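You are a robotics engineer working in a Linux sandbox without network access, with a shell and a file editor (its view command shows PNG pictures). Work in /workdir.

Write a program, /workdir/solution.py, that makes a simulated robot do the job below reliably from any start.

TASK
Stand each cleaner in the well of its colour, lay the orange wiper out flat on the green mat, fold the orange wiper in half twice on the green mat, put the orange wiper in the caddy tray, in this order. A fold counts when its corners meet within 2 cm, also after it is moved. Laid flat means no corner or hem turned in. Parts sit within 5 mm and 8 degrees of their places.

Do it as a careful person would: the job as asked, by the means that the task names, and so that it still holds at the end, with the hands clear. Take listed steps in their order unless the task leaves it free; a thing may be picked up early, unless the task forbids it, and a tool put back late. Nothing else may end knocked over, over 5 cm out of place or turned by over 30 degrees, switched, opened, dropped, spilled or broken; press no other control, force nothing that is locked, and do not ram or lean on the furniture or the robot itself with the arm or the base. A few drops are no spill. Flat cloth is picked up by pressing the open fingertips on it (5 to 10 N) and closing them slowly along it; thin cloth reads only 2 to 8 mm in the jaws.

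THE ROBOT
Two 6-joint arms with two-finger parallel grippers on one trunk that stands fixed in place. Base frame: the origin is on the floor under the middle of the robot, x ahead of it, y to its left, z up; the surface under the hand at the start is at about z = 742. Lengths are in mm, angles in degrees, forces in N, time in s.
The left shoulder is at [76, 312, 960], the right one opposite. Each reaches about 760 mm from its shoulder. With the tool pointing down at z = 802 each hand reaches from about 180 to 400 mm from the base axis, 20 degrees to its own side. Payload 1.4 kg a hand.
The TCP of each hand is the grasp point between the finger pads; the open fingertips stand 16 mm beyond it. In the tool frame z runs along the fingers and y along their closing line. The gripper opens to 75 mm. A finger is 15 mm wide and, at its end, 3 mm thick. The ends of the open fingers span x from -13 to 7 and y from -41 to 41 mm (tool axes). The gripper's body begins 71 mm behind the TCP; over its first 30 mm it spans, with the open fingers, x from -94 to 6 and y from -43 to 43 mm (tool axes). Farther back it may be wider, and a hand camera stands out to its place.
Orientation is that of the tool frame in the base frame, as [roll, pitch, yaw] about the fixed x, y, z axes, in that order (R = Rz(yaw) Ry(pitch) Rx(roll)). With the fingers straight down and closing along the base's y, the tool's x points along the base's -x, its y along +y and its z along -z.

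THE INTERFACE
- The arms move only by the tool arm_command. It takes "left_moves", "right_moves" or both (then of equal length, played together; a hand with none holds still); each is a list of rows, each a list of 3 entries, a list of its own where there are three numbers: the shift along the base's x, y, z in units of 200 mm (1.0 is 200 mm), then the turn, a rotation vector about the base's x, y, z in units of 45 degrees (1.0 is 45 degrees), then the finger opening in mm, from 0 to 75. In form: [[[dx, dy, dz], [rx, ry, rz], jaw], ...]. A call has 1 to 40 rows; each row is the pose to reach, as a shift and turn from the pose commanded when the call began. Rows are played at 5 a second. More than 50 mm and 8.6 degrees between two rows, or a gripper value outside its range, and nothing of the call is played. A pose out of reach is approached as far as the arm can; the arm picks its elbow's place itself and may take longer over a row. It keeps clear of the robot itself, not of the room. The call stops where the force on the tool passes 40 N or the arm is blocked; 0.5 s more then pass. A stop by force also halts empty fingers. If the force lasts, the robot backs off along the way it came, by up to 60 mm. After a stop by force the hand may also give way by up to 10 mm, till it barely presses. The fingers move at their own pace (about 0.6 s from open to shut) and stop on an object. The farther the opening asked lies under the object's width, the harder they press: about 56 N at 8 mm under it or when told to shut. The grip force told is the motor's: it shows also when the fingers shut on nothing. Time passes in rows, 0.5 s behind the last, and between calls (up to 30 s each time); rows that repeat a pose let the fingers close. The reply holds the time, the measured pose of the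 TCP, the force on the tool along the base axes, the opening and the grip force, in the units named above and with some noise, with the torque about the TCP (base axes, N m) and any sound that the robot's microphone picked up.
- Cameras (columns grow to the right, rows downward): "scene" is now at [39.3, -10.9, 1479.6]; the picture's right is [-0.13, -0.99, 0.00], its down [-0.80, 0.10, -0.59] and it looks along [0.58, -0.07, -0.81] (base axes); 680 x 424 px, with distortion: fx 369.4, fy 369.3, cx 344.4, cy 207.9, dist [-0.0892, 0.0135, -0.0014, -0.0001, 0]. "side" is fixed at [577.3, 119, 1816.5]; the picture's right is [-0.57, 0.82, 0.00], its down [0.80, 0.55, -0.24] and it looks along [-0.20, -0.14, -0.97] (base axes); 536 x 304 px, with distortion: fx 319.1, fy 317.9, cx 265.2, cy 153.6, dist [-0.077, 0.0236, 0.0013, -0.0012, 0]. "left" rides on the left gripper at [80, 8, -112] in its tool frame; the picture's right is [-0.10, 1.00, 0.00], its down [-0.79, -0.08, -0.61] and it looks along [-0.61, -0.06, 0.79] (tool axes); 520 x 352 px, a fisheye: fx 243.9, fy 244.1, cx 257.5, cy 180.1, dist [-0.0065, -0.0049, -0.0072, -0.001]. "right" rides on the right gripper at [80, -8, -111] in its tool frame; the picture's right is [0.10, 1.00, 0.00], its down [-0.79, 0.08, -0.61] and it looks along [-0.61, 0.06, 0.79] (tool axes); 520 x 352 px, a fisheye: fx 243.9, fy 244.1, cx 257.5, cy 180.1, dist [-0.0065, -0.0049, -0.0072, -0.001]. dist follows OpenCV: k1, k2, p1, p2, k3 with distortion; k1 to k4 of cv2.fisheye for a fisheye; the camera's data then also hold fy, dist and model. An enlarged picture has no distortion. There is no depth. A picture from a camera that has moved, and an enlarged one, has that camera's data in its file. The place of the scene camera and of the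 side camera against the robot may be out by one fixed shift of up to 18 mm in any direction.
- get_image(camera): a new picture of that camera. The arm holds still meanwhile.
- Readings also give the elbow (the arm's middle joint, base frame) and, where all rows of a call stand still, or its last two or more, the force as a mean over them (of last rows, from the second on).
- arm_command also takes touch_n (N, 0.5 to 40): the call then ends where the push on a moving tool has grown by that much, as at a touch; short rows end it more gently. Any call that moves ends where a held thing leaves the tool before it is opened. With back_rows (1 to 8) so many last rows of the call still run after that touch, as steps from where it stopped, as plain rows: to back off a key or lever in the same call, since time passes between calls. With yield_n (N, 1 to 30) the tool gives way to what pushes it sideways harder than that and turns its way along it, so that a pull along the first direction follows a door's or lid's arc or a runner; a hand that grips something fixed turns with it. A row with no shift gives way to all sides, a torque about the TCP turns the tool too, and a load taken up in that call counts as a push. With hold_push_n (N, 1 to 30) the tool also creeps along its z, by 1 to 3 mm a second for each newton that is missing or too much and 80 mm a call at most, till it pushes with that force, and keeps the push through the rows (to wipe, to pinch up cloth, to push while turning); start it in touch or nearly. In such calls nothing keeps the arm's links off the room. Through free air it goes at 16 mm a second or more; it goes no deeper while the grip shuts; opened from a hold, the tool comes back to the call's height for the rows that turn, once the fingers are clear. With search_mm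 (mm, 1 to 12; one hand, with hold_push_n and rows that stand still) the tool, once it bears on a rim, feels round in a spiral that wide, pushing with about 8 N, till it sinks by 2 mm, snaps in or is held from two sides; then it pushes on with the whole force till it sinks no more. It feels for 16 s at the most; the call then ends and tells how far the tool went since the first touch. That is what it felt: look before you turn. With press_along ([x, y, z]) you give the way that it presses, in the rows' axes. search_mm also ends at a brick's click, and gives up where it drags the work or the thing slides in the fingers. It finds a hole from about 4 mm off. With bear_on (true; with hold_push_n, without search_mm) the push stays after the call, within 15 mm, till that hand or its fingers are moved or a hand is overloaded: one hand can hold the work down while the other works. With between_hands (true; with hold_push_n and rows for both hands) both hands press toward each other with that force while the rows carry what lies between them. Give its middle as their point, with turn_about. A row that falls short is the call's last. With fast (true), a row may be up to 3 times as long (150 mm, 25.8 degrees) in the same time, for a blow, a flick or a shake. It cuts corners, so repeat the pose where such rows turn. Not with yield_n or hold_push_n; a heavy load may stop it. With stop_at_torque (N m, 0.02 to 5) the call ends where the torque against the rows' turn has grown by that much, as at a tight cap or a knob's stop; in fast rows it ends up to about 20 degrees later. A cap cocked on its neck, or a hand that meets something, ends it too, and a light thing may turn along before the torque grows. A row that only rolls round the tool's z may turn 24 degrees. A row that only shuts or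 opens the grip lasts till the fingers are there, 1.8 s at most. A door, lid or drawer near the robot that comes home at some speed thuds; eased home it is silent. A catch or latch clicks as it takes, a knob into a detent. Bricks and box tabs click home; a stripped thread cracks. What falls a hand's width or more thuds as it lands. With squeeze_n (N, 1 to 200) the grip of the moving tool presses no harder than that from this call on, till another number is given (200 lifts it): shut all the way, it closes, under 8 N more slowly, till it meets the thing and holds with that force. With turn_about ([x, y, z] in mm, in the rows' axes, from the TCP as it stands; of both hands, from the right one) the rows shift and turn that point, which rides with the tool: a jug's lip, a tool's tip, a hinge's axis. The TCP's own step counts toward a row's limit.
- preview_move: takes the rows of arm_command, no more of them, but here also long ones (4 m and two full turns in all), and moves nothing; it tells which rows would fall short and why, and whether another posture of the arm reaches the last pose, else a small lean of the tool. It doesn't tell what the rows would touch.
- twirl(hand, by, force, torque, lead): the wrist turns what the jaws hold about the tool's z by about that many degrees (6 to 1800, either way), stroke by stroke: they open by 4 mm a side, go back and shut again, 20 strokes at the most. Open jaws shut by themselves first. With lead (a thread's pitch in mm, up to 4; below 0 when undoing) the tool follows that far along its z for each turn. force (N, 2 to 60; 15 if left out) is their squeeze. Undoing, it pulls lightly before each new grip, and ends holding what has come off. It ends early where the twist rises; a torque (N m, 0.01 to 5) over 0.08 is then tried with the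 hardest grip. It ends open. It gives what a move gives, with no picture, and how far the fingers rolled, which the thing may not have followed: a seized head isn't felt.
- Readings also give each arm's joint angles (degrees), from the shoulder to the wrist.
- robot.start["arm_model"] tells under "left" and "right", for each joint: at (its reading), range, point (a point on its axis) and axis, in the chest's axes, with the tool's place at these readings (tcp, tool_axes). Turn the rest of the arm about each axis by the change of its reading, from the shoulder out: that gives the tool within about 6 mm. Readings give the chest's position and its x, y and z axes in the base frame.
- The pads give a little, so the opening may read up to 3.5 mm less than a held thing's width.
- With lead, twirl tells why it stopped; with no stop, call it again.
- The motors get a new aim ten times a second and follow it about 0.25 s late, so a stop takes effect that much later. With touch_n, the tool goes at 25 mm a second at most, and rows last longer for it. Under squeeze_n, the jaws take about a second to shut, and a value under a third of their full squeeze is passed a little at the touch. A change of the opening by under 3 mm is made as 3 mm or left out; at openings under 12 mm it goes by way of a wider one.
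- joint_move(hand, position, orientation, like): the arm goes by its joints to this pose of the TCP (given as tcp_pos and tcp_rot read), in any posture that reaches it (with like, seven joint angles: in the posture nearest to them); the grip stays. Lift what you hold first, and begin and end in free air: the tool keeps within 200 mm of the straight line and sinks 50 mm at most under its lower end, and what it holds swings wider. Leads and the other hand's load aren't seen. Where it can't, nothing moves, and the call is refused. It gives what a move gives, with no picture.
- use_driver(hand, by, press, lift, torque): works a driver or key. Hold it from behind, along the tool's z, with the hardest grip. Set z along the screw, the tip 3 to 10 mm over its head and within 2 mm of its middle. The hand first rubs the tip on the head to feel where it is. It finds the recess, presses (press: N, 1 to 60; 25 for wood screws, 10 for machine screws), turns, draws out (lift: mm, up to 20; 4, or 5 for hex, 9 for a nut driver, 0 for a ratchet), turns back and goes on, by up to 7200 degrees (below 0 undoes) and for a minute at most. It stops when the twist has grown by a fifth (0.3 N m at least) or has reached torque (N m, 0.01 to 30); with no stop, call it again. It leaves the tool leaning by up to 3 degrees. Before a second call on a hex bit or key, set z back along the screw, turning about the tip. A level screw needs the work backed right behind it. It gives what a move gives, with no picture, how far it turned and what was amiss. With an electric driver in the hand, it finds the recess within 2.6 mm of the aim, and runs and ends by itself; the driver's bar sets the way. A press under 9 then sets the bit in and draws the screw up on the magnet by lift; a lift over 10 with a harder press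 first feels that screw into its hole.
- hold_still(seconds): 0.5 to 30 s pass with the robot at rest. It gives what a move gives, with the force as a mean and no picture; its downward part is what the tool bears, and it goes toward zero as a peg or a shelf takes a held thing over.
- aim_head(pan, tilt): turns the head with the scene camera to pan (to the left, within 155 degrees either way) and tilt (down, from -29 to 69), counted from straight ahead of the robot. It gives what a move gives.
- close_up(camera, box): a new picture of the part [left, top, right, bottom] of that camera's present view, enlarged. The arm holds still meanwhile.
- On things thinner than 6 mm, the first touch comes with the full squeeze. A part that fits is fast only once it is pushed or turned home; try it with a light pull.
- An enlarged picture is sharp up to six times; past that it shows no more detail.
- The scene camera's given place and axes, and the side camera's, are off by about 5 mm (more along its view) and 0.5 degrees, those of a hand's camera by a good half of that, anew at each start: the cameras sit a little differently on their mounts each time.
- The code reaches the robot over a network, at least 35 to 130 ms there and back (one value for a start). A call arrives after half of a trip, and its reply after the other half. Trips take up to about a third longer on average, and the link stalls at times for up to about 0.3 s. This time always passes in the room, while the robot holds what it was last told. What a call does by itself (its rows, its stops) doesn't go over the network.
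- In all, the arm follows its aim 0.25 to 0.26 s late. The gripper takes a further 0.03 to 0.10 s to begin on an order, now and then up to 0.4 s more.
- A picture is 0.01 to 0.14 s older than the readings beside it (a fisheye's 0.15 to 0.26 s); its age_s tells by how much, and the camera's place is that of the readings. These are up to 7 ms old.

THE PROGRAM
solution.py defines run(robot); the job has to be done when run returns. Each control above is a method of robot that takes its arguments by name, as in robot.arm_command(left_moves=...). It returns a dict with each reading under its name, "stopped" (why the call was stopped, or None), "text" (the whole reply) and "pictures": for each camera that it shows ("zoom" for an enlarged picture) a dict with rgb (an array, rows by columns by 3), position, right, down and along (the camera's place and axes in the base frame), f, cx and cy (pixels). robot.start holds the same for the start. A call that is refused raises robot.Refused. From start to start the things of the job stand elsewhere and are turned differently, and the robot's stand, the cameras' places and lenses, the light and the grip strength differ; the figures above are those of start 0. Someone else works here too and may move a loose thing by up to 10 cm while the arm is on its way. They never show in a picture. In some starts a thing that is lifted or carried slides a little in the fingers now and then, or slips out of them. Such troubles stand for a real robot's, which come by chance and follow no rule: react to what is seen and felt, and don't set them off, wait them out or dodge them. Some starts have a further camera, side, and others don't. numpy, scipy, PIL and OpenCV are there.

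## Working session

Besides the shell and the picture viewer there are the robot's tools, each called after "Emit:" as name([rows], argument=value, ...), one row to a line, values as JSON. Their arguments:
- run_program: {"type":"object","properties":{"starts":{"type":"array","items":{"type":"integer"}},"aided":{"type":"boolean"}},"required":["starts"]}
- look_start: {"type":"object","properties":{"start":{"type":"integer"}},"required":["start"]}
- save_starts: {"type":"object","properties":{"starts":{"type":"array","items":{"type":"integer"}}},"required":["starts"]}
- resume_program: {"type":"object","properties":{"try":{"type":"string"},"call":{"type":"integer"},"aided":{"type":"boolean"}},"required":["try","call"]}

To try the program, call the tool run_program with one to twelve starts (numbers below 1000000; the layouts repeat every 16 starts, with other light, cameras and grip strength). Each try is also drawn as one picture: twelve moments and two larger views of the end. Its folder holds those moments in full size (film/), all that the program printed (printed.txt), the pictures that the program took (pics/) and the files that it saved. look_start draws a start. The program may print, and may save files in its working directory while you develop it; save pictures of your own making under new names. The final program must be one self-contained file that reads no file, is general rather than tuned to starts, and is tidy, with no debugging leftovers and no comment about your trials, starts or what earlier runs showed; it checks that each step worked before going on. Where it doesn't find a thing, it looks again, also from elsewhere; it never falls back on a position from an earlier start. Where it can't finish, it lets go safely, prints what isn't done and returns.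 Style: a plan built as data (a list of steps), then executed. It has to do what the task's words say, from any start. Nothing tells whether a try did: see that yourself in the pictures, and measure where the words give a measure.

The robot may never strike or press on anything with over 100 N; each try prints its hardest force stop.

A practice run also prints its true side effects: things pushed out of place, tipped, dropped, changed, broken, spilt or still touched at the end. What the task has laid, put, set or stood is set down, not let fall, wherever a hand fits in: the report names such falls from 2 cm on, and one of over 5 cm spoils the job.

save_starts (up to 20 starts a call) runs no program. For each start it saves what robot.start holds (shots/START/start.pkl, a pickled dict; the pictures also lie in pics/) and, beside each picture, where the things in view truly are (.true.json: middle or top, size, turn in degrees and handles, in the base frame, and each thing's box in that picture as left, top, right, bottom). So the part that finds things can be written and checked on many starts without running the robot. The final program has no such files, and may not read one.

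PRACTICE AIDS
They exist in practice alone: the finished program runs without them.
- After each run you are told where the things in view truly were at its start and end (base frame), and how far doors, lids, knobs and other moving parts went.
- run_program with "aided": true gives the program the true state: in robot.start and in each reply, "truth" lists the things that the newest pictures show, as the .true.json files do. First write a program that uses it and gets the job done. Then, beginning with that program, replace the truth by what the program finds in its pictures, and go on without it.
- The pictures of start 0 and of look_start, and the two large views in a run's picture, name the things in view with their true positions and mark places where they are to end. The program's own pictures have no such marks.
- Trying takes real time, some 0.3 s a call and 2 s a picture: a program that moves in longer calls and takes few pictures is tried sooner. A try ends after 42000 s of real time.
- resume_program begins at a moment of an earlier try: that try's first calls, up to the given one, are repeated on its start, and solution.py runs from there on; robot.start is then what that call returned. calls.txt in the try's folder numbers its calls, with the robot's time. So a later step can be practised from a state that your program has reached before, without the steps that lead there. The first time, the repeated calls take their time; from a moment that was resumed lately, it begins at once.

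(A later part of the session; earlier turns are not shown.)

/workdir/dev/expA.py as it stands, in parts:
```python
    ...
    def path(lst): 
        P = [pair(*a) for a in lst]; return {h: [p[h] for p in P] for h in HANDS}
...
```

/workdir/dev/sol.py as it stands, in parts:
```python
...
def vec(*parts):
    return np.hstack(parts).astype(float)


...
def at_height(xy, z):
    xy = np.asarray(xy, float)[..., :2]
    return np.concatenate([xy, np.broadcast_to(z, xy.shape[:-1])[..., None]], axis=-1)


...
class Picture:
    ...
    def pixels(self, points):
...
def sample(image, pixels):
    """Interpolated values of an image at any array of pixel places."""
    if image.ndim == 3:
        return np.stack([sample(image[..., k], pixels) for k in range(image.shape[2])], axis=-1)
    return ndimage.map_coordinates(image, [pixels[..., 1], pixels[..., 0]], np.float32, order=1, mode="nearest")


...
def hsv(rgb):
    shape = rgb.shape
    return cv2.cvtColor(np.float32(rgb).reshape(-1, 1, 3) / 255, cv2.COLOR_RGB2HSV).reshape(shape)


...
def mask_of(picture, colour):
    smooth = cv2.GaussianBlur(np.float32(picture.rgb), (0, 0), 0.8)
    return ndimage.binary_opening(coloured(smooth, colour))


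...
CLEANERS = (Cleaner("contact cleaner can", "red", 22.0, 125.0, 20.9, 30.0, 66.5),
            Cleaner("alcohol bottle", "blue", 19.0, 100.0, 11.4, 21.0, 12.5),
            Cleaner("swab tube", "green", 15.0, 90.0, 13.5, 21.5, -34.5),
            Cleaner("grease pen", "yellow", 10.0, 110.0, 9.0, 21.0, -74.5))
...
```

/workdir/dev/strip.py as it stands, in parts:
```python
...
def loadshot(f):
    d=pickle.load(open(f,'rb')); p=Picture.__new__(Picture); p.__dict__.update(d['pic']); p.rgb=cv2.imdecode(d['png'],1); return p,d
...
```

Emit:
run_program(starts=[0,1,3,10,11,14], aided=true)

```text
start 0: the program ran to its end; ended at 60 s after 47 calls; force stops 0; side effects: caddy bottle is still touched; picture: runs/015_start0/film.png
truly, at the start (base frame, mm): contact cleaner can middle [615.0, 213.0, 802.0], turned 18.0 degrees; alcohol bottle middle [652.0, 84.0, 790.0], turned 108.0 degrees; swab tube middle [548.0, 140.0, 785.0], turned -62.0 degrees; grease pen middle [538.0, 192.0, 795.0], turned -80.0 degrees; orange wiper middle [439.0, -210.0, 762.0], its own corners [[526.0, -153.0, 743.0], [497.0, -240.0, 743.0], [386.0, -220.0, 743.0], [422.0, -128.0, 752.0]], 26% lying open; green mat top [410.0, -145.0, 742.0], turned 90.0 degrees; caddy tray top [344.0, 180.0, 744.0], turned 90.0 degrees; blue lead middle [344.0, 483.0, 743.0]; black lead middle [344.0, 381.0, 743.0]; brown lead middle [344.0, 585.0, 743.0]; blue plug middle [472.0, 459.0, 746.0], turned -90.0 degrees; blue plug middle [472.0, 507.0, 746.0], turned -90.0 degrees; black plug middle [472.0, 405.0, 746.0], turned -90.0 degrees; brown plug middle [472.0, 561.0, 746.0], turned -90.0 degrees; black plug middle [472.0, 357.0, 746.0], turned -90.0 degrees; brown plug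 middle [472.0, 609.0, 746.0], turned -90.0 degrees
truly, at the end (base frame, mm): contact cleaner can middle [615.0, 213.0, 802.0], turned 18.0 degrees; alcohol bottle middle [652.0, 85.0, 790.0], turned 108.0 degrees; swab tube middle [548.0, 140.0, 785.0], turned -62.0 degrees; grease pen middle [538.0, 192.0, 795.0], turned -80.0 degrees; orange wiper middle [439.0, -210.0, 762.0], its own corners [[526.0, -153.0, 743.0], [497.0, -240.0, 743.0], [386.0, -220.0, 743.0], [422.0, -128.0, 752.0]], 26% lying open; green mat top [410.0, -145.0, 742.0], turned 90.0 degrees; caddy tray top [344.0, 180.0, 744.0], turned 90.0 degrees; cleaning caddy middle [375.0, 180.0, 759.0], turned -90.0 degrees; blue work t-shirt middle [424.0, -666.0, 786.0], its own corners (two of the hem, then the upper outer ends) [[523.0, -709.0, 742.0], [490.0, -690.0, 741.0], [521.0, -626.0, 770.0], [520.0, -640.0, 744.0]], the middle of its top edge [365.0, -645.0, 819.0], 12% lying open; black plug middle [472.0, 357.0, 746.0], turned -90.0 degrees; black plug middle [472.0, 405.0, 746.0], turned -90.0 degrees; blue plug middle [472.0, 459.0, 746.0], turned -90.0 degrees; black lead middle [344.0, 381.0, 743.0]

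start 1: the program ran to its end; ended at 112 s after 70 calls; force stops 7, the hardest at 48 N; side effects: none; picture: runs/015_start1/film.png
truly, at the start (base frame, mm): contact cleaner can middle [619.0, -45.0, 802.0], turned 47.0 degrees; alcohol bottle middle [634.0, 82.0, 790.0], turned 151.0 degrees; swab tube middle [627.0, -135.0, 785.0], turned 178.0 degrees; grease pen middle [486.0, 128.0, 795.0], turned -60.0 degrees; orange wiper middle [339.0, -208.0, 759.0], its own corners [[448.0, -200.0, 746.0], [380.0, -253.0, 743.0], [254.0, -195.0, 745.0], [343.0, -118.0, 757.0]], 27% lying open; green mat top [360.0, -245.0, 742.0], turned 90.0 degrees; caddy tray top [294.0, 80.0, 744.0], turned 90.0 degrees; blue lead middle [294.0, 383.0, 743.0]; brown lead middle [294.0, 485.0, 743.0]; blue plug middle [422.0, 407.0, 746.0], turned -90.0 degrees; brown plug middle [422.0, 461.0, 746.0], turned -90.0 degrees; black lead middle [294.0, 281.0, 743.0]; blue plug middle [422.0, 359.0, 746.0], turned -90.0 degrees; brown plug middle [422.0, 509.0, 746.0], turned -90.0 degrees; black plug middle [422.0, 305.0, 746.0], turned -90.0 degrees; black plug middle [422.0, 257.0, 746.0], turned -90.0 degrees
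truly, at the end (base frame, mm): contact cleaner can middle [619.0, -45.0, 802.0], turned 47.0 degrees; alcohol bottle middle [634.0, 82.0, 790.0], turned 151.0 degrees; swab tube middle [627.0, -135.0, 785.0], turned 178.0 degrees; grease pen middle [486.0, 128.0, 795.0], turned -60.0 degrees; orange wiper middle [339.0, -208.0, 759.0], its own corners [[448.0, -200.0, 746.0], [380.0, -253.0, 743.0], [254.0, -195.0, 745.0], [343.0, -118.0, 757.0]], 27% lying open; green mat top [360.0, -245.0, 742.0], turned 90.0 degrees; caddy tray top [294.0, 80.0, 744.0], turned 90.0 degrees; brown lead middle [294.0, 485.0, 743.0]; blue lead middle [294.0, 383.0, 743.0]; brown plug middle [422.0, 461.0, 746.0], turned -90.0 degrees; brown plug middle [422.0, 509.0, 746.0], turned -90.0 degrees; blue plug middle [422.0, 407.0, 746.0], turned -90.0 degrees; blue plug middle [422.0, 359.0, 746.0], turned -90.0 degrees; black lead middle [294.0, 281.0, 743.0]; black plug middle [422.0, 305.0, 746.0], turned -90.0 degrees; black plug middle [422.0, 257.0, 746.0], turned -90.0 degrees

start 3: the program ran to its end; ended at 60 s after 49 calls; force stops 0; side effects: caddy bottle is still touched; picture: runs/015_start3/film.png
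truly, at the start (base frame, mm): contact cleaner can middle [503.0, 42.0, 802.0], turned 78.0 degrees; alcohol bottle middle [603.0, 73.0, 790.0], turned 135.0 degrees; swab tube middle [517.0, 159.0, 785.0], turned -176.0 degrees; grease pen middle [502.0, 112.0, 795.0], turned -76.0 degrees; orange wiper middle [415.0, -214.0, 759.0], its own corners [[509.0, -150.0, 743.0], [477.0, -241.0, 743.0], [357.0, -245.0, 743.0], [383.0, -133.0, 766.0]], 29% lying open; green mat top [360.0, -195.0, 742.0], turned 90.0 degrees; caddy tray top [294.0, 130.0, 744.0], turned 90.0 degrees; blue lead middle [294.0, 433.0, 743.0]; brown lead middle [294.0, 535.0, 743.0]; black lead middle [294.0, 331.0, 743.0]; blue plug middle [422.0, 457.0, 746.0], turned -90.0 degrees; blue plug middle [422.0, 409.0, 746.0], turned -90.0 degrees; brown plug middle [422.0, 511.0, 746.0], turned -90.0 degrees; black plug middle [422.0, 355.0, 746.0], turned -90.0 degrees; brown plug middle [422.0, 559.0, 746.0], turned -90.0 degrees; black plug middle [422.0, 307.0, 746.0], turned -90.0 degrees
truly, at the end (base frame, mm): contact cleaner can middle [503.0, 42.0, 802.0], turned 78.0 degrees; alcohol bottle middle [605.0, 74.0, 790.0], turned 135.0 degrees; swab tube middle [517.0, 159.0, 785.0], turned -176.0 degrees; grease pen middle [502.0, 112.0, 795.0], turned -76.0 degrees; orange wiper middle [415.0, -214.0, 759.0], its own corners [[509.0, -150.0, 743.0], [477.0, -241.0, 743.0], [357.0, -245.0, 743.0], [383.0, -133.0, 766.0]], 29% lying open; green mat top [360.0, -195.0, 742.0], turned 90.0 degrees; caddy tray top [294.0, 130.0, 744.0], turned 90.0 degrees; cleaning caddy middle [325.0, 130.0, 759.0], turned -90.0 degrees; blue work t-shirt middle [374.0, -716.0, 786.0], its own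 corners (two of the hem, then the upper outer ends) [[472.0, -759.0, 742.0], [440.0, -740.0, 741.0], [470.0, -676.0, 770.0], [470.0, -691.0, 744.0]], the middle of its top edge [315.0, -695.0, 819.0], 12% lying open; black plug middle [422.0, 307.0, 746.0], turned -90.0 degrees; black plug middle [422.0, 355.0, 746.0], turned -90.0 degrees; blue plug middle [422.0, 409.0, 746.0], turned -90.0 degrees; black lead middle [294.0, 331.0, 743.0]; blue plug middle [422.0, 457.0, 746.0], turned -90.0 degrees

start 10: the program ran to its end; ended at 107 s after 70 calls; force stops 7, the hardest at 72 N; side effects: none; picture: runs/015_start10/film.png
truly, at the start (base frame, mm): contact cleaner can middle [686.0, -32.0, 802.0], turned 31.0 degrees; alcohol bottle middle [717.0, 133.0, 790.0], turned -144.0 degrees; swab tube middle [542.0, 122.0, 785.0], turned -55.0 degrees; grease pen middle [527.0, 226.0, 795.0], turned -98.0 degrees; orange wiper middle [358.0, -252.0, 759.0], its own corners [[478.0, -240.0, 743.0], [410.0, -305.0, 743.0], [278.0, -251.0, 743.0], [297.0, -155.0, 743.0]], 29% lying open; green mat top [360.0, -195.0, 742.0], turned 90.0 degrees; caddy tray top [294.0, 130.0, 744.0], turned 90.0 degrees; blue lead middle [294.0, 433.0, 743.0]; brown lead middle [294.0, 535.0, 743.0]; black lead middle [294.0, 331.0, 743.0]; blue plug middle [422.0, 457.0, 746.0], turned -90.0 degrees; blue plug middle [422.0, 409.0, 746.0], turned -90.0 degrees; brown plug middle [422.0, 511.0, 746.0], turned -90.0 degrees; black plug middle [422.0, 355.0, 746.0], turned -90.0 degrees; brown plug middle [422.0, 559.0, 746.0], turned -90.0 degrees; black plug middle [422.0, 307.0, 746.0], turned -90.0 degrees
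truly, at the end (base frame, mm): contact cleaner can middle [686.0, -32.0, 802.0], turned 31.0 degrees; alcohol bottle middle [717.0, 133.0, 790.0], turned -144.0 degrees; swab tube middle [542.0, 122.0, 785.0], turned -55.0 degrees; grease pen middle [527.0, 226.0, 795.0], turned -98.0 degrees; orange wiper middle [358.0, -252.0, 759.0], its own corners [[478.0, -240.0, 743.0], [410.0, -305.0, 743.0], [278.0, -251.0, 743.0], [297.0, -155.0, 743.0]], 29% lying open; green mat top [360.0, -195.0, 742.0], turned 90.0 degrees; caddy tray top [294.0, 130.0, 744.0], turned 90.0 degrees; blue lead middle [294.0, 433.0, 743.0]; brown lead middle [294.0, 535.0, 743.0]; blue plug middle [422.0, 457.0, 746.0], turned -90.0 degrees; brown plug middle [422.0, 511.0, 746.0], turned -90.0 degrees; blue plug middle [422.0, 409.0, 746.0], turned -90.0 degrees; brown plug middle [422.0, 559.0, 746.0], turned -90.0 degrees; black lead middle [294.0, 331.0, 743.0]; black plug middle [422.0, 355.0, 746.0], turned -90.0 degrees; black plug middle [422.0, 307.0, 746.0], turned -90.0 degrees

start 11: the program ran to its end; ended at 79 s after 66 calls; force stops 0; side effects: caddy pen is still touched; picture: runs/015_start11/film.png
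truly, at the start (base frame, mm): contact cleaner can middle [611.0, 264.0, 802.0], turned -97.0 degrees; alcohol bottle middle [505.0, 226.0, 790.0], turned -3.0 degrees; swab tube middle [613.0, 140.0, 785.0], turned 56.0 degrees; grease pen middle [596.0, 347.0, 795.0], turned -112.0 degrees; orange wiper middle [417.0, -51.0, 760.0], its own corners [[508.0, -3.0, 756.0], [471.0, -87.0, 743.0], [354.0, -55.0, 743.0], [382.0, 34.0, 744.0]], 23% lying open; green mat top [360.0, -45.0, 742.0], turned 90.0 degrees; caddy tray top [294.0, 280.0, 744.0], turned 90.0 degrees; black lead middle [294.0, 481.0, 743.0]; blue lead middle [294.0, 583.0, 743.0]; brown lead middle [294.0, 685.0, 743.0]; black plug middle [422.0, 505.0, 746.0], turned -90.0 degrees; blue plug middle [422.0, 559.0, 746.0], turned -90.0 degrees; black plug middle [422.0, 457.0, 746.0], turned -90.0 degrees; blue plug middle [422.0, 607.0, 746.0], turned -90.0 degrees; brown plug middle [422.0, 661.0, 746.0], turned -90.0 degrees; cleaning caddy middle [325.0, 280.0, 759.0], turned -90.0 degrees
truly, at the end (base frame, mm): contact cleaner can middle [611.0, 264.0, 802.0], turned -97.0 degrees; alcohol bottle middle [505.0, 226.0, 790.0], turned -3.0 degrees; swab tube middle [613.0, 140.0, 785.0], turned 56.0 degrees; grease pen middle [398.0, 213.0, 834.0], turned -122.0 degrees; orange wiper middle [417.0, -51.0, 760.0], its own corners [[508.0, -3.0, 756.0], [471.0, -87.0, 743.0], [354.0, -55.0, 743.0], [382.0, 34.0, 744.0]], 23% lying open; green mat top [360.0, -45.0, 742.0], turned 90.0 degrees; caddy tray top [294.0, 280.0, 744.0], turned 90.0 degrees; cleaning caddy middle [325.0, 280.0, 759.0], turned -90.0 degrees; blue work t-shirt middle [374.0, -566.0, 786.0], its own corners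 (two of the hem, then the upper outer ends) [[472.0, -609.0, 742.0], [440.0, -590.0, 741.0], [470.0, -526.0, 770.0], [470.0, -541.0, 744.0]], the middle of its top edge [315.0, -545.0, 819.0], 12% lying open; black plug middle [422.0, 457.0, 746.0], turned -90.0 degrees; black lead middle [294.0, 481.0, 743.0]; black plug middle [422.0, 505.0, 746.0], turned -90.0 degrees; blue plug middle [422.0, 559.0, 746.0], turned -90.0 degrees; blue lead middle [294.0, 583.0, 743.0]; blue plug middle [422.0, 607.0, 746.0], turned -90.0 degrees

start 14: the program ran to its end; ended at 98 s after 83 calls; force stops 0; side effects: caddy bottle is still touched; picture: runs/015_start14/film.png
truly, at the start (base frame, mm): contact cleaner can middle [682.0, 131.0, 802.0], turned 47.0 degrees; alcohol bottle middle [740.0, 215.0, 790.0], turned 22.0 degrees; swab tube middle [551.0, 196.0, 785.0], turned 41.0 degrees; grease pen middle [540.0, 322.0, 795.0], turned -89.0 degrees; orange wiper middle [376.0, -100.0, 767.0], its own corners [[460.0, -80.0, 743.0], [405.0, -141.0, 743.0], [326.0, -117.0, 778.0], [401.0, -23.0, 752.0]], 18% lying open; green mat top [410.0, -95.0, 742.0], turned 90.0 degrees; caddy tray top [344.0, 230.0, 744.0], turned 90.0 degrees; cleaning caddy middle [375.0, 230.0, 759.0], turned -90.0 degrees; black lead middle [344.0, 431.0, 743.0]; black plug middle [472.0, 407.0, 746.0], turned -90.0 degrees; black plug middle [472.0, 455.0, 746.0], turned -90.0 degrees; blue plug middle [472.0, 509.0, 746.0], turned -90.0 degrees; blue lead middle [344.0, 533.0, 743.0]; blue plug middle [472.0, 557.0, 746.0], turned -90.0 degrees
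truly, at the end (base frame, mm): contact cleaner can middle [473.0, 298.0, 807.0], turned 46.0 degrees; alcohol bottle middle [741.0, 216.0, 790.0], turned 22.0 degrees; swab tube middle [551.0, 196.0, 785.0], turned 41.0 degrees; grease pen middle [540.0, 322.0, 795.0], turned -89.0 degrees; orange wiper middle [376.0, -100.0, 767.0], its own corners [[460.0, -80.0, 743.0], [405.0, -141.0, 743.0], [326.0, -117.0, 778.0], [401.0, -23.0, 752.0]], 18% lying open; green mat top [410.0, -95.0, 742.0], turned 90.0 degrees; caddy tray top [344.0, 230.0, 744.0], turned 90.0 degrees; blue work t-shirt middle [424.0, -616.0, 786.0], its own corners (two of the hem, then the upper outer ends) [[522.0, -659.0, 742.0], [490.0, -640.0, 741.0], [520.0, -576.0, 770.0], [520.0, -591.0, 744.0]], the middle of its top edge [365.0, -595.0, 819.0], 12% lying open; cleaning caddy middle [375.0, 230.0, 759.0], turned -90.0 degrees; black plug middle [472.0, 407.0, 746.0], turned -90.0 degrees; black plug middle [472.0, 455.0, 746.0], turned -90.0 degrees; blue plug middle [472.0, 509.0, 746.0], turned -90.0 degrees; blue plug middle [472.0, 557.0, 746.0], turned -90.0 degrees
```

```bash
cd /workdir; for s in 14 1 11; do echo == $s; cut -c1-230 runs/015_start$s/dev.log | grep -v closer | head -42; done; grep -A4 gripped runs/015_start{0,3}/dev.log | cut -c1-200
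```

```text
== 14
[3 t4] mat [ 404.8 -102.7] -0.1 [ -0.   -0.  -12.8] [410.0, -95.0, 742.0]
[5 t4] survey red [678.1 122.7 865. ] err [ 1.3 -0.6  0.5] tilt 0
[6 t4] survey blue [736.1 206.6 840. ] err [ 1.3 -0.7  0. ] tilt 0
[7 t4] survey green [546.4 187.8 830. ] err [ 0.7 -0.6  0. ] tilt 0
[9 t4] survey yellow None 
[9 t4] unseen [Cleaner(name='grease pen', colour='yellow', radius=10.0, height=110.0, cap_radius=9.0, cap_height=21.0, seat=-74.5)] row [ 65.  327.4 778. ] -0.2
[21 t19] left 6 errors [-1.6 -0.3 -1.6  0.5  0.6  0.4 -0.6 -1.   0.5 -0.4  2.4 -1.3 -0.7 -0.8  0.9  0.2 -1.4] 1.5
[35 t38] right 6 errors [-1.1 -0.5 -0.4 -1.   1.   0.2 -2.2 -1.7 -0.5 -0.3  0.1  0.5 -1.2 -0.  -1.9  1.8 -0.1] 0.5
[37 t43] survey red [678.1 122.7 865. ] err [ 1.3 -0.6  0.5] tilt 0
[37 t43] survey blue [736.1 206.6 840. ] err [ 1.3 -0.7  0. ] tilt 0
[37 t43] survey green [546.4 187.8 830. ] err [ 0.7 -0.6  0. ] tilt 0
[39 t43] survey yellow None 
[39 t43] unseen ['yellow'] seated []
[39 t43] order red l c19 lean46 az0/0 | blue l c34 lean52 az-10/70 | green l c17 lean-2 az-120/-60 |
[43 t50]   before [-2.8 -0.9  1.8] 98.7
[46 t54]   at grip [685.4 121.8 815. ] left tip [686.2 121.7 815.2] az -0.1 lean 46.3 F [-6.0, 1.1, 0.5] w 62.1 0.0
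[47 t58]   gripped left tip [685.9 120.6 814.9] az -0.3 lean 45.9 F [-4.3, 0.8, 0.9] w 42.9 49.5
[48 t58]   in hand [-34.1  -0.6 -22.7] tilt [ 0.1  1.7 -0.1] match 84.3 w 42.9 err [ 4.6 -5.3 -0.6] tilt 1
[52 t64]   in hand [-41.4  -0.4 -14.1] tilt [ 0.2  8.3 -0.3] match 83.4 w 42.9 err [13.2 -0.   2.5] tilt 1
[53 t64]   rings [ 3.5 -0.8  2.2] 0.3
[54 t66]    foot [ 0.2 -1.5 12.5] [ 0.   0.2 -0. ]
[55 t67]    foot [-0.5 -0.1  8.6] [ 0.3  0.3 -0. ]
[56 t68]    foot [0.3 0.5 5.9] [-0.1 -0.3  0. ]
[57 t69]    foot [ 0.3 -0.1  3.9] [-0.1  0.   0. ]
[57 t69]    FOOT [ 0.3 -0.1  3.9] [-0.1  0.   0. ]
[59 t71]    push {} [  4.   -1.1 -18.4] [-0.2 -0.5  0. ] [0.9, -0.6, 0.3]
[60 t73]    push {} [  7.5  -1.6 -26.3] [-0.3 -1.3  0. ] [1.5, 0.1, 1.3]
[61 t75]    push {} [  9.4  -1.4 -30.7] [-0.3 -1.6  0. ] [-1.5, -0.3, 4.7]
[63 t75]   in hand [-49.1  -0.1 -10.3] tilt [ 0.1  6.4 -0.2] match 84.0 w 42.9 err [14.8 -1.5  7.5] tilt 4
[68 t82] survey red [469.7 291.3 869. ] err [ 1.9  1.  -0.5] tilt 0
[68 t82] survey blue [736.1 206.6 840. ] err [ 1.3 -0.7  0. ] tilt 0
[68 t82] survey green [546.4 187.8 830. ] err [ 0.7 -0.6  0. ] tilt 0
[69 t82] survey yellow None 
[69 t82] unseen ['yellow'] seated ['red']
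[69 t82] order blue l c34 lean52 az-10/70 | green l c17 lean-2 az-120/-60 |
[73 t89]   before [-7.  -2.7  0.7] 98.8
[79 t95]   at grip [740.  202.  799.1] left tip [739.4 201.4 799.1] az -10.1 lean 51.9 F [-1.0, -0.7, -1.6] w 55.8 0.1
[80 t98]   gripped left tip [740.1 201.3 801.3] az -9.8 lean 52.0 F [-0.2, 0.7, 0.0] w 35.4 47.4
[81 t98] TROUBLE the alcohol bottle is not to be seen in the hand
[81 t98]  left tip [740.1 201.3 801.3] az -9.8 lean 52.0 F [-0.2, 0.7, 0.0] w 35.4 47.4
== 1
[3 t4] mat [ 369.8 -244. ] 0.2 [0.  0.  3.5] [360.0, -245.0, 742.0]
[5 t4] survey red [628.1 -43.1 865. ] err [-0.7  0.9  0.5] tilt 0
[6 t4] survey blue [642.4  83.7 840. ] err [-1.4  0.7  0. ] tilt 0
[7 t4] survey green [ 636.3 -134.1  830. ] err [-0.5 -0.   0. ] tilt 0
[8 t4] survey yellow [494.2 129.1 850. ] err [-1.6  0.2  0. ] tilt 0
[8 t4] unseen [] row [ 62.6 327.1 778. ] 0.1
[20 t19] left 6 errors [ 0.1 -0.3  0.6  0.1 -0.1  0.5  1.4  0.2  0.5  0.2  0.1 -1.1 -1.  -0.4  1.3  1.   0.1] 1.1
[34 t38] right 6 errors [ 0.4 -0.   0.3  0.4  0.1 -1.7  2.6 -0.5  0.1  0.2 -0.   0.3 -1.5  0.4  0.7  0.7 -0.5] 0.8
[36 t42] survey red [628.1 -43.1 865. ] err [-0.7  0.9  0.5] tilt 0
[36 t42] survey blue [642.4  83.7 840. ] err [-1.4  0.7  0. ] tilt 0
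[36 t42] survey green [ 636.3 -134.1  830. ] err [-0.5 -0.   0. ] tilt 0
[36 t42] survey yellow [494.2 129.1 850. ] err [-1.6  0.2  0. ] tilt 0
[36 t42] unseen [] seated []
[36 t42] order blue l c17 lean40 az-40/-30 | red r c23 lean34 az30/80 | green r c26 lean28 az20/90 | yellow l c6 lean4 az-20/-100 |
[37 t50]   stop: stopped in row 12 (left hand): the force on the tool passed its limit at 47 N (the readings are from after the stop); the commanded pose is now the me
[37 t50]   text: stops so far: 1, the hardest at 47 N
[37 t50] TROUBLE a move ended early: stopped in row 12 (left hand): the force on the tool passed its limit at 47 N (the readings are from after the stop); the commanded pose is now the measured one
[37 t50]  left tip [520.7 337.2 891.9] az -21.4 lean 10.7 F [3.2, 0.0, -1.2] w 56.0 0.1
[40 t53]   text: stops so far: 1, the hardest at 47 N
[41 t53] survey red [628.1 -43.1 865. ] err [-0.7  0.9  0.5] tilt 0
[41 t53] survey blue [642.4  83.7 840. ] err [-1.4  0.7  0. ] tilt 0
[41 t53] survey green [ 636.3 -134.1  830. ] err [-0.5 -0.   0. ] tilt 0
[41 t53] survey yellow [494.2 129.1 850. ] err [-1.6  0.2  0. ] tilt 0
[41 t53] unseen [] seated []
[41 t53] order blue l c17 lean40 az-40/-30 | red r c23 lean34 az30/80 | green r c26 lean28 az20/90 | yellow l c6 lean4 az-20/-100 |
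[42 t60]   stop: stopped in row 11 (left hand): the force on the tool passed its limit at 47 N (the readings are from after the stop); the commanded pose is now the me
[42 t60]   text: stops so far: 2, the hardest at 47 N
[42 t60] TROUBLE a move ended early: stopped in row 11 (left hand): the force on the tool passed its limit at 47 N (the readings are from after the stop); the commanded pose is now the measured one
[42 t60]  left tip [519.3 338.7 893.1] az -21.7 lean 10.9 F [3.1, -1.3, 1.0] w 56.0 0.1
[45 t62]   text: stops so far: 2, the hardest at 47 N
[46 t62] survey red [628.1 -43.1 865. ] err [-0.7  0.9  0.5] tilt 0
[46 t62] survey blue [642.4  83.7 840. ] err [-1.4  0.7  0. ] tilt 0
[46 t62] survey green [ 636.3 -134.1  830. ] err [-0.5 -0.   0. ] tilt 0
[46 t62] survey yellow [494.2 129.1 850. ] err [-1.6  0.2  0. ] tilt 0
[46 t62] unseen [] seated []
[46 t62] order blue l c17 lean40 az-40/-30 | red r c23 lean34 az30/80 | green r c26 lean28 az20/90 | yellow l c6 lean4 az-20/-100 |
[47 t70]   stop: stopped in row 11 (left hand): the force on the tool passed its limit at 46 N (the readings are from after the stop); the commanded pose is now the me
[47 t70]   text: stops so far: 3, the hardest at 47 N
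[47 t70] TROUBLE a move ended early: stopped in row 11 (left hand): the force on the tool passed its limit at 46 N (the readings are from after the stop); the commanded pose is now the measured one
[47 t70]  left tip [520.1 334.7 891.7] az -21.2 lean 12.5 F [-2.0, -1.8, -0.8] w 56.0 0.0
[50 t72]   text: stops so far: 3, the hardest at 47 N
[51 t72] survey red [628.1 -43.1 865. ] err [-0.7  0.9  0.5] tilt 0
== 11
[3 t4] mat [362.6 -46.1] 0.0 [0.  0.  4.8] [360.0, -45.0, 742.0]
[5 t4] survey red [613.6 262.9 865. ] err [-0.  -0.   0.5] tilt 0
[6 t4] survey blue [507.  224.4 840. ] err [-0.5 -0.5  0. ] tilt 0
[7 t4] survey green [616.2 138.1 830. ] err [ 0.7 -0.9 -0. ] tilt 0
[8 t4] survey yellow [598.2 346.4 850. ] err [-0.4  0.4  0. ] tilt 0
[8 t4] unseen [] row [ 63.7 327.5 778. ] 0.1
[20 t19] left 6 errors [-0.9  1.2 -0.3 -0.9  0.6 -1.1 -0.2  0.4 -0.1  0.3  1.  -0.2 -1.4 -0.2  0.3 -0.1 -0.4] 1.4
[34 t37] right 6 errors [ 0.1 -0.1 -1.1  0.5  0.  -2.   1.1 -0.6  0.2  0.7  1.8  0.  -0.9 -0.1  0.2  0.7 -0.7] 1.2
[36 t42] survey red [613.6 262.9 865. ] err [-0.  -0.   0.5] tilt 0
[36 t42] survey blue [507.  224.4 840. ] err [-0.5 -0.5  0. ] tilt 0
[36 t42] survey green [616.2 138.1 830. ] err [ 0.7 -0.9 -0. ] tilt 0
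[36 t42] survey yellow [598.2 346.4 850. ] err [-0.4  0.4  0. ] tilt 0
[36 t42] unseen [] seated []
[36 t42] order yellow l c10 lean22 az0/-10 | green l c27 lean28 az-10/-90 | blue l c6 lean4 az-40/60 | red l c12 lean22 az0/70 |
[40 t50]   before [-4.6  6.2 -4. ] 98.5
[43 t54]   at grip [598.8 352.6 800. ] left tip [599.1 352.4 799.8] az -0.2 lean 22.1 F [4.0, 0.3, -0.1] w 38.1 0.0
[44 t57]   gripped left tip [600.2 352.6 799.9] az -0.1 lean 22.2 F [4.1, 0.8, 2.8] w 18.9 49.8
[45 t57]   in hand [-27.7  -0.6  -7.8] tilt [-0.1  6.   0.1] match 89.4 w 18.9 err [ 13.2   3.  -19.2] tilt 1
[49 t63]   in hand [-25.4  -1.7 -10.6] tilt [ 0.1 -2.9 -0. ] match 87.4 w 18.9 err [ 18.4  -1.3 -15.4] tilt 1
[50 t63]   rings [-5.5  4.3 -1.2] 0.9
[51 t65]    foot [ 1.7  2.4 12.4] [ 0.3 -0.5  0. ]
[52 t66]    foot [0.1 1.6 9.5] [ 0.3  0.2 -0. ]
[53 t66]    foot [-2.1 -0.6  5.6] [-0.2  0.4  0. ]
[54 t67]    foot [-0.4 -0.8  4.1] [-0.1  0.1  0. ]
[55 t68]    foot [-0.3 -0.4  4. ] [-0.1  0.1  0. ]
[56 t69]    foot [-0.5 -0.8  2.4] [-0.1 -0.1  0. ]
[57 t69]    FOOT [-0.6  0.   2.1] [-0.1 -0.1  0. ]
[59 t72]    push {} [  0.9   0.  -12. ] [-0.1 -0.2  0. ] [0.3, -0.2, 0.6]
[60 t74]    push {} [  1.2   0.  -17.4] [-0.1 -0.3  0. ] [-0.4, 0.3, 4.1]
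[61 t76]    push {} [  1.    0.3 -17.7] [-0.1 -0.2  0. ] [0.2, 0.2, 6.3]
[62 t78]    push {} [  1.3   0.3 -17.6] [-0.1 -0.3  0. ] [-1.0, 0.0, 5.7]
[64 t78]   in hand [-26.4  -1.8  -8.2] tilt [ 0.1  0.2 -0. ] match 90.2 w 18.9 err [ 23.5  -0.5 -21.9] tilt 9
[64 t78] TROUBLE the grease pen does not go into its well
[64 t78]  left tip [404.4 216.7 839.4] az -9.8 lean 13.6 F [-1.0, 0.0, 5.7] w 18.9 49.9
runs/015_start0/dev.log:[44 t60]   gripped left tip [655.8  80.  803.6] az -0.1 lean 46.1 F [-5.6, 1.6, 0.8] w 35.3 48.6
runs/015_start0/dev.log-[45 t60] TROUBLE the alcohol bottle is not to be seen in the hand
runs/015_start0/dev.log-[45 t60]  left tip [655.8  80.  803.6] az -0.1 lean 46.1 F [-5.6, 1.6, 0.8] w 35.3 48.6
--
runs/015_start3/dev.log:[46 t60]   gripped left tip [603.9  77.3 795.2] az -49.7 lean 27.8 F [4.3, -1.3, -0.4] w 35.5 58.0
runs/015_start3/dev.log-[47 t60] TROUBLE the alcohol bottle is not to be seen in the hand
runs/015_start3/dev.log-[47 t60]  left tip [603.9  77.3 795.2] az -49.7 lean 27.8 F [4.3, -1.3, -0.4] w 35.5 58.0
```

```bash
cd /workdir; ls runs/015_start14/my/*.jpg runs/015_start11/my/*.jpg| tr '\n' ' '; python - <<'E'
from PIL import Image
import numpy as np, glob
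def L(s,t,k=0): return Image.open(sorted(glob.glob(f'runs/015_start{s}/my/*_{t}.jpg'))[k]).resize((520,340))
rows=[[L(14,'inhand'),L(14,'inhand',1),L(14,'rings')],[L(14,'inhand',3),L(11,'inhand'),L(11,'foot')],[L(1,'trouble'),L(10,'trouble'),L(14,'survey')]]
Image.fromarray(np.vstack([np.hstack(r) for r in rows])).save('v/a.png')
E
```

```text
runs/015_start11/my/001_survey.jpg runs/015_start11/my/002_survey.jpg runs/015_start11/my/003_before.jpg runs/015_start11/my/004_inhand.jpg runs/015_start11/my/005_inhand.jpg runs/015_start11/my/006_rings.jpg runs/015_start11/my/007_foot.jpg runs/015_start11/my/008_in.jpg runs/015_start11/my/009_inhand.jpg runs/015_start11/my/010_trouble.jpg runs/015_start11/my/011_trouble.jpg runs/015_start14/my/001_survey.jpg runs/015_start14/my/002_survey.jpg runs/015_start14/my/003_before.jpg runs/015_start14/my/004_inhand.jpg runs/015_start14/my/005_inhand.jpg runs/015_start14/my/006_rings.jpg runs/015_start14/my/007_foot.jpg runs/015_start14/my/008_in.jpg runs/015_start14/my/009_inhand.jpg runs/015_start14/my/010_survey.jpg runs/015_start14/my/011_before.jpg runs/015_start14/my/012_inhand.jpg runs/015_start14/my/013_trouble.jpg runs/015_start14/my/014_trouble.jpg 
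```

View /workdir/v/a.png

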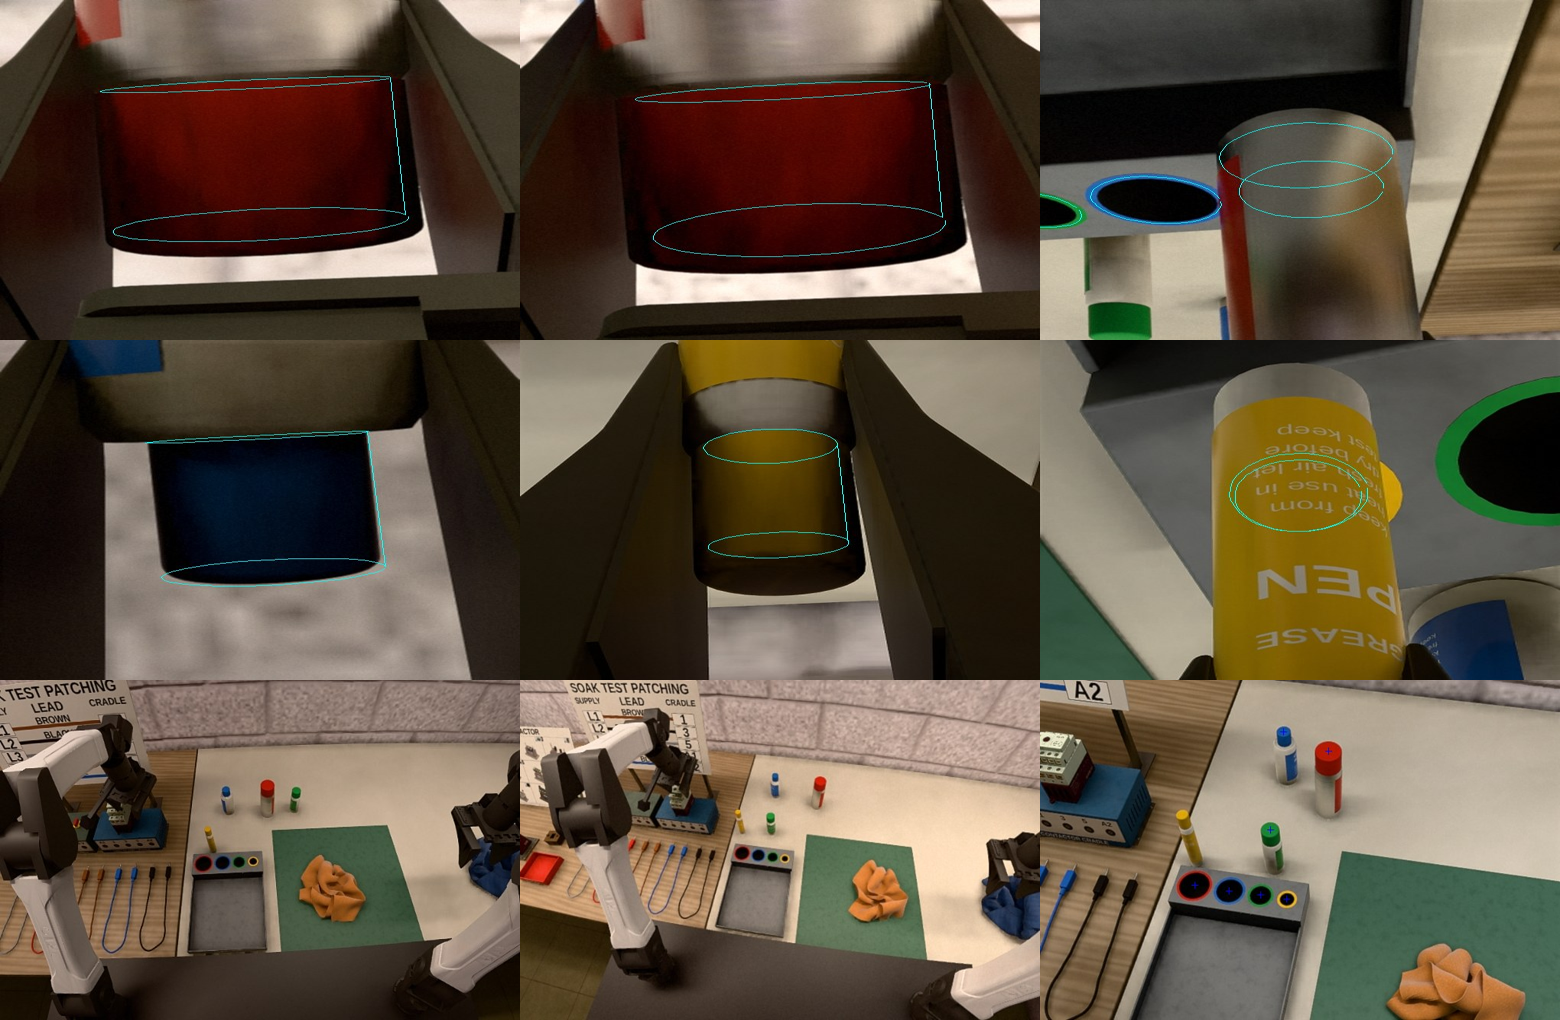

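```bash
cd /workdir
python - <<'E'
import sys,glob; sys.path.insert(0,'dev')
from strip import *
np.set_printoptions(precision=2,suppress=True,linewidth=220)
for f in sorted(glob.glob('runs/015_start*/my/001_survey.pkl')):
    p,d=loadshot(f); T=d['truth']; st=f.split('/')[1]
    mat=vec([float(v) for v in open(f.split('my/')[0]+'dev.log').readline().split('mat [')[1].split(']')[0].split()]); off=mat-T['green mat']['top'][:2]
    H=hsv(cv2.GaussianBlur(np.float32(p.rgb),(0,0),.8)); out=[]
    for c in CLEANERS:
        top=vec(T[c.name]['centre'][:2]+off,740+c.height); out.append(f"{c.colour} {sample(H,p.pixels(top[None]))[0]} {sample(H,p.pixels(top[None]+[-c.cap_radius,0,-12]))[0]}")
    wood=sample(H,p.pixels(at_height(mat+np.stack(np.meshgrid(np.arange(0,300,3.),np.arange(460,490,2.)),-1),740.))).reshape(-1,3)
    print(st,*out[2:],'wood',np.percentile(wood[:,0],[5,95]),np.percentile(wood[:,1],[5,99]))
    if 'start14' in f: im=p.rgb.copy(); im[mask_of(p,'yellow')]=[255,0,255]; A=im
p,d=loadshot(glob.glob('runs/014_start1/my/*_scene.pkl')[0]); mat=d['extra']['mat']; im=cv2.resize(p.rgb,None,fx=3,fy=3,interpolation=cv2.INTER_CUBIC)
for x in (110,200,300,400):
    for z,col in ((740,(0,255,255)),):
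        cv2.polylines(im,[np.int32(3*p.pixels(np.array([vec(mat+[x,y],z) for y in range(300,900,20)])))],False,col,1)
for y in (425,475,525,575):
    cv2.polylines(im,[np.int32(3*p.pixels(np.array([vec(mat+[x,y],740) for x in range(0,500,20)])))],False,(255,255,0),1)
B=im[0:700,0:900]
Image.fromarray(np.hstack([cv2.resize(A,(1000,700)),B])).save('v/a.png')
E
```

```text
015_start0 green [129.76   0.72   0.68] [125.38   0.83   0.29] yellow [39.22  0.72  0.96] [42.09  0.94  0.53] wood [31.7  32.85] [0.39 0.63]
015_start1 green [131.41   0.82   0.46] [127.07   0.96   0.24] yellow [42.24  1.    0.75] [39.74  0.99  0.34] wood [29.42 31.39] [0.47 0.9 ]
015_start10 green [130.7    0.78   0.57] [128.38   0.91   0.31] yellow [40.56  0.87  0.96] [41.31  1.    0.57] wood [29.15 33.97] [0.44 0.9 ]
015_start11 green [134.19   0.81   0.53] [132.58   0.91   0.33] yellow [42.2   0.93  0.93] [41.86  0.98  0.6 ] wood [30.54 32.63] [0.42 0.72]
015_start14 green [135.96   0.82   0.53] [132.58   0.96   0.22] yellow [44.65  0.96  0.87] [41.62  0.96  0.43] wood [31.92 42.25] [0.37 0.99]
015_start3 green [135.99   0.83   0.54] [135.5    0.94   0.29] yellow [44.64  0.97  0.88] [43.93  0.99  0.5 ] wood [31.53 34.47] [0.37 0.83]
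```

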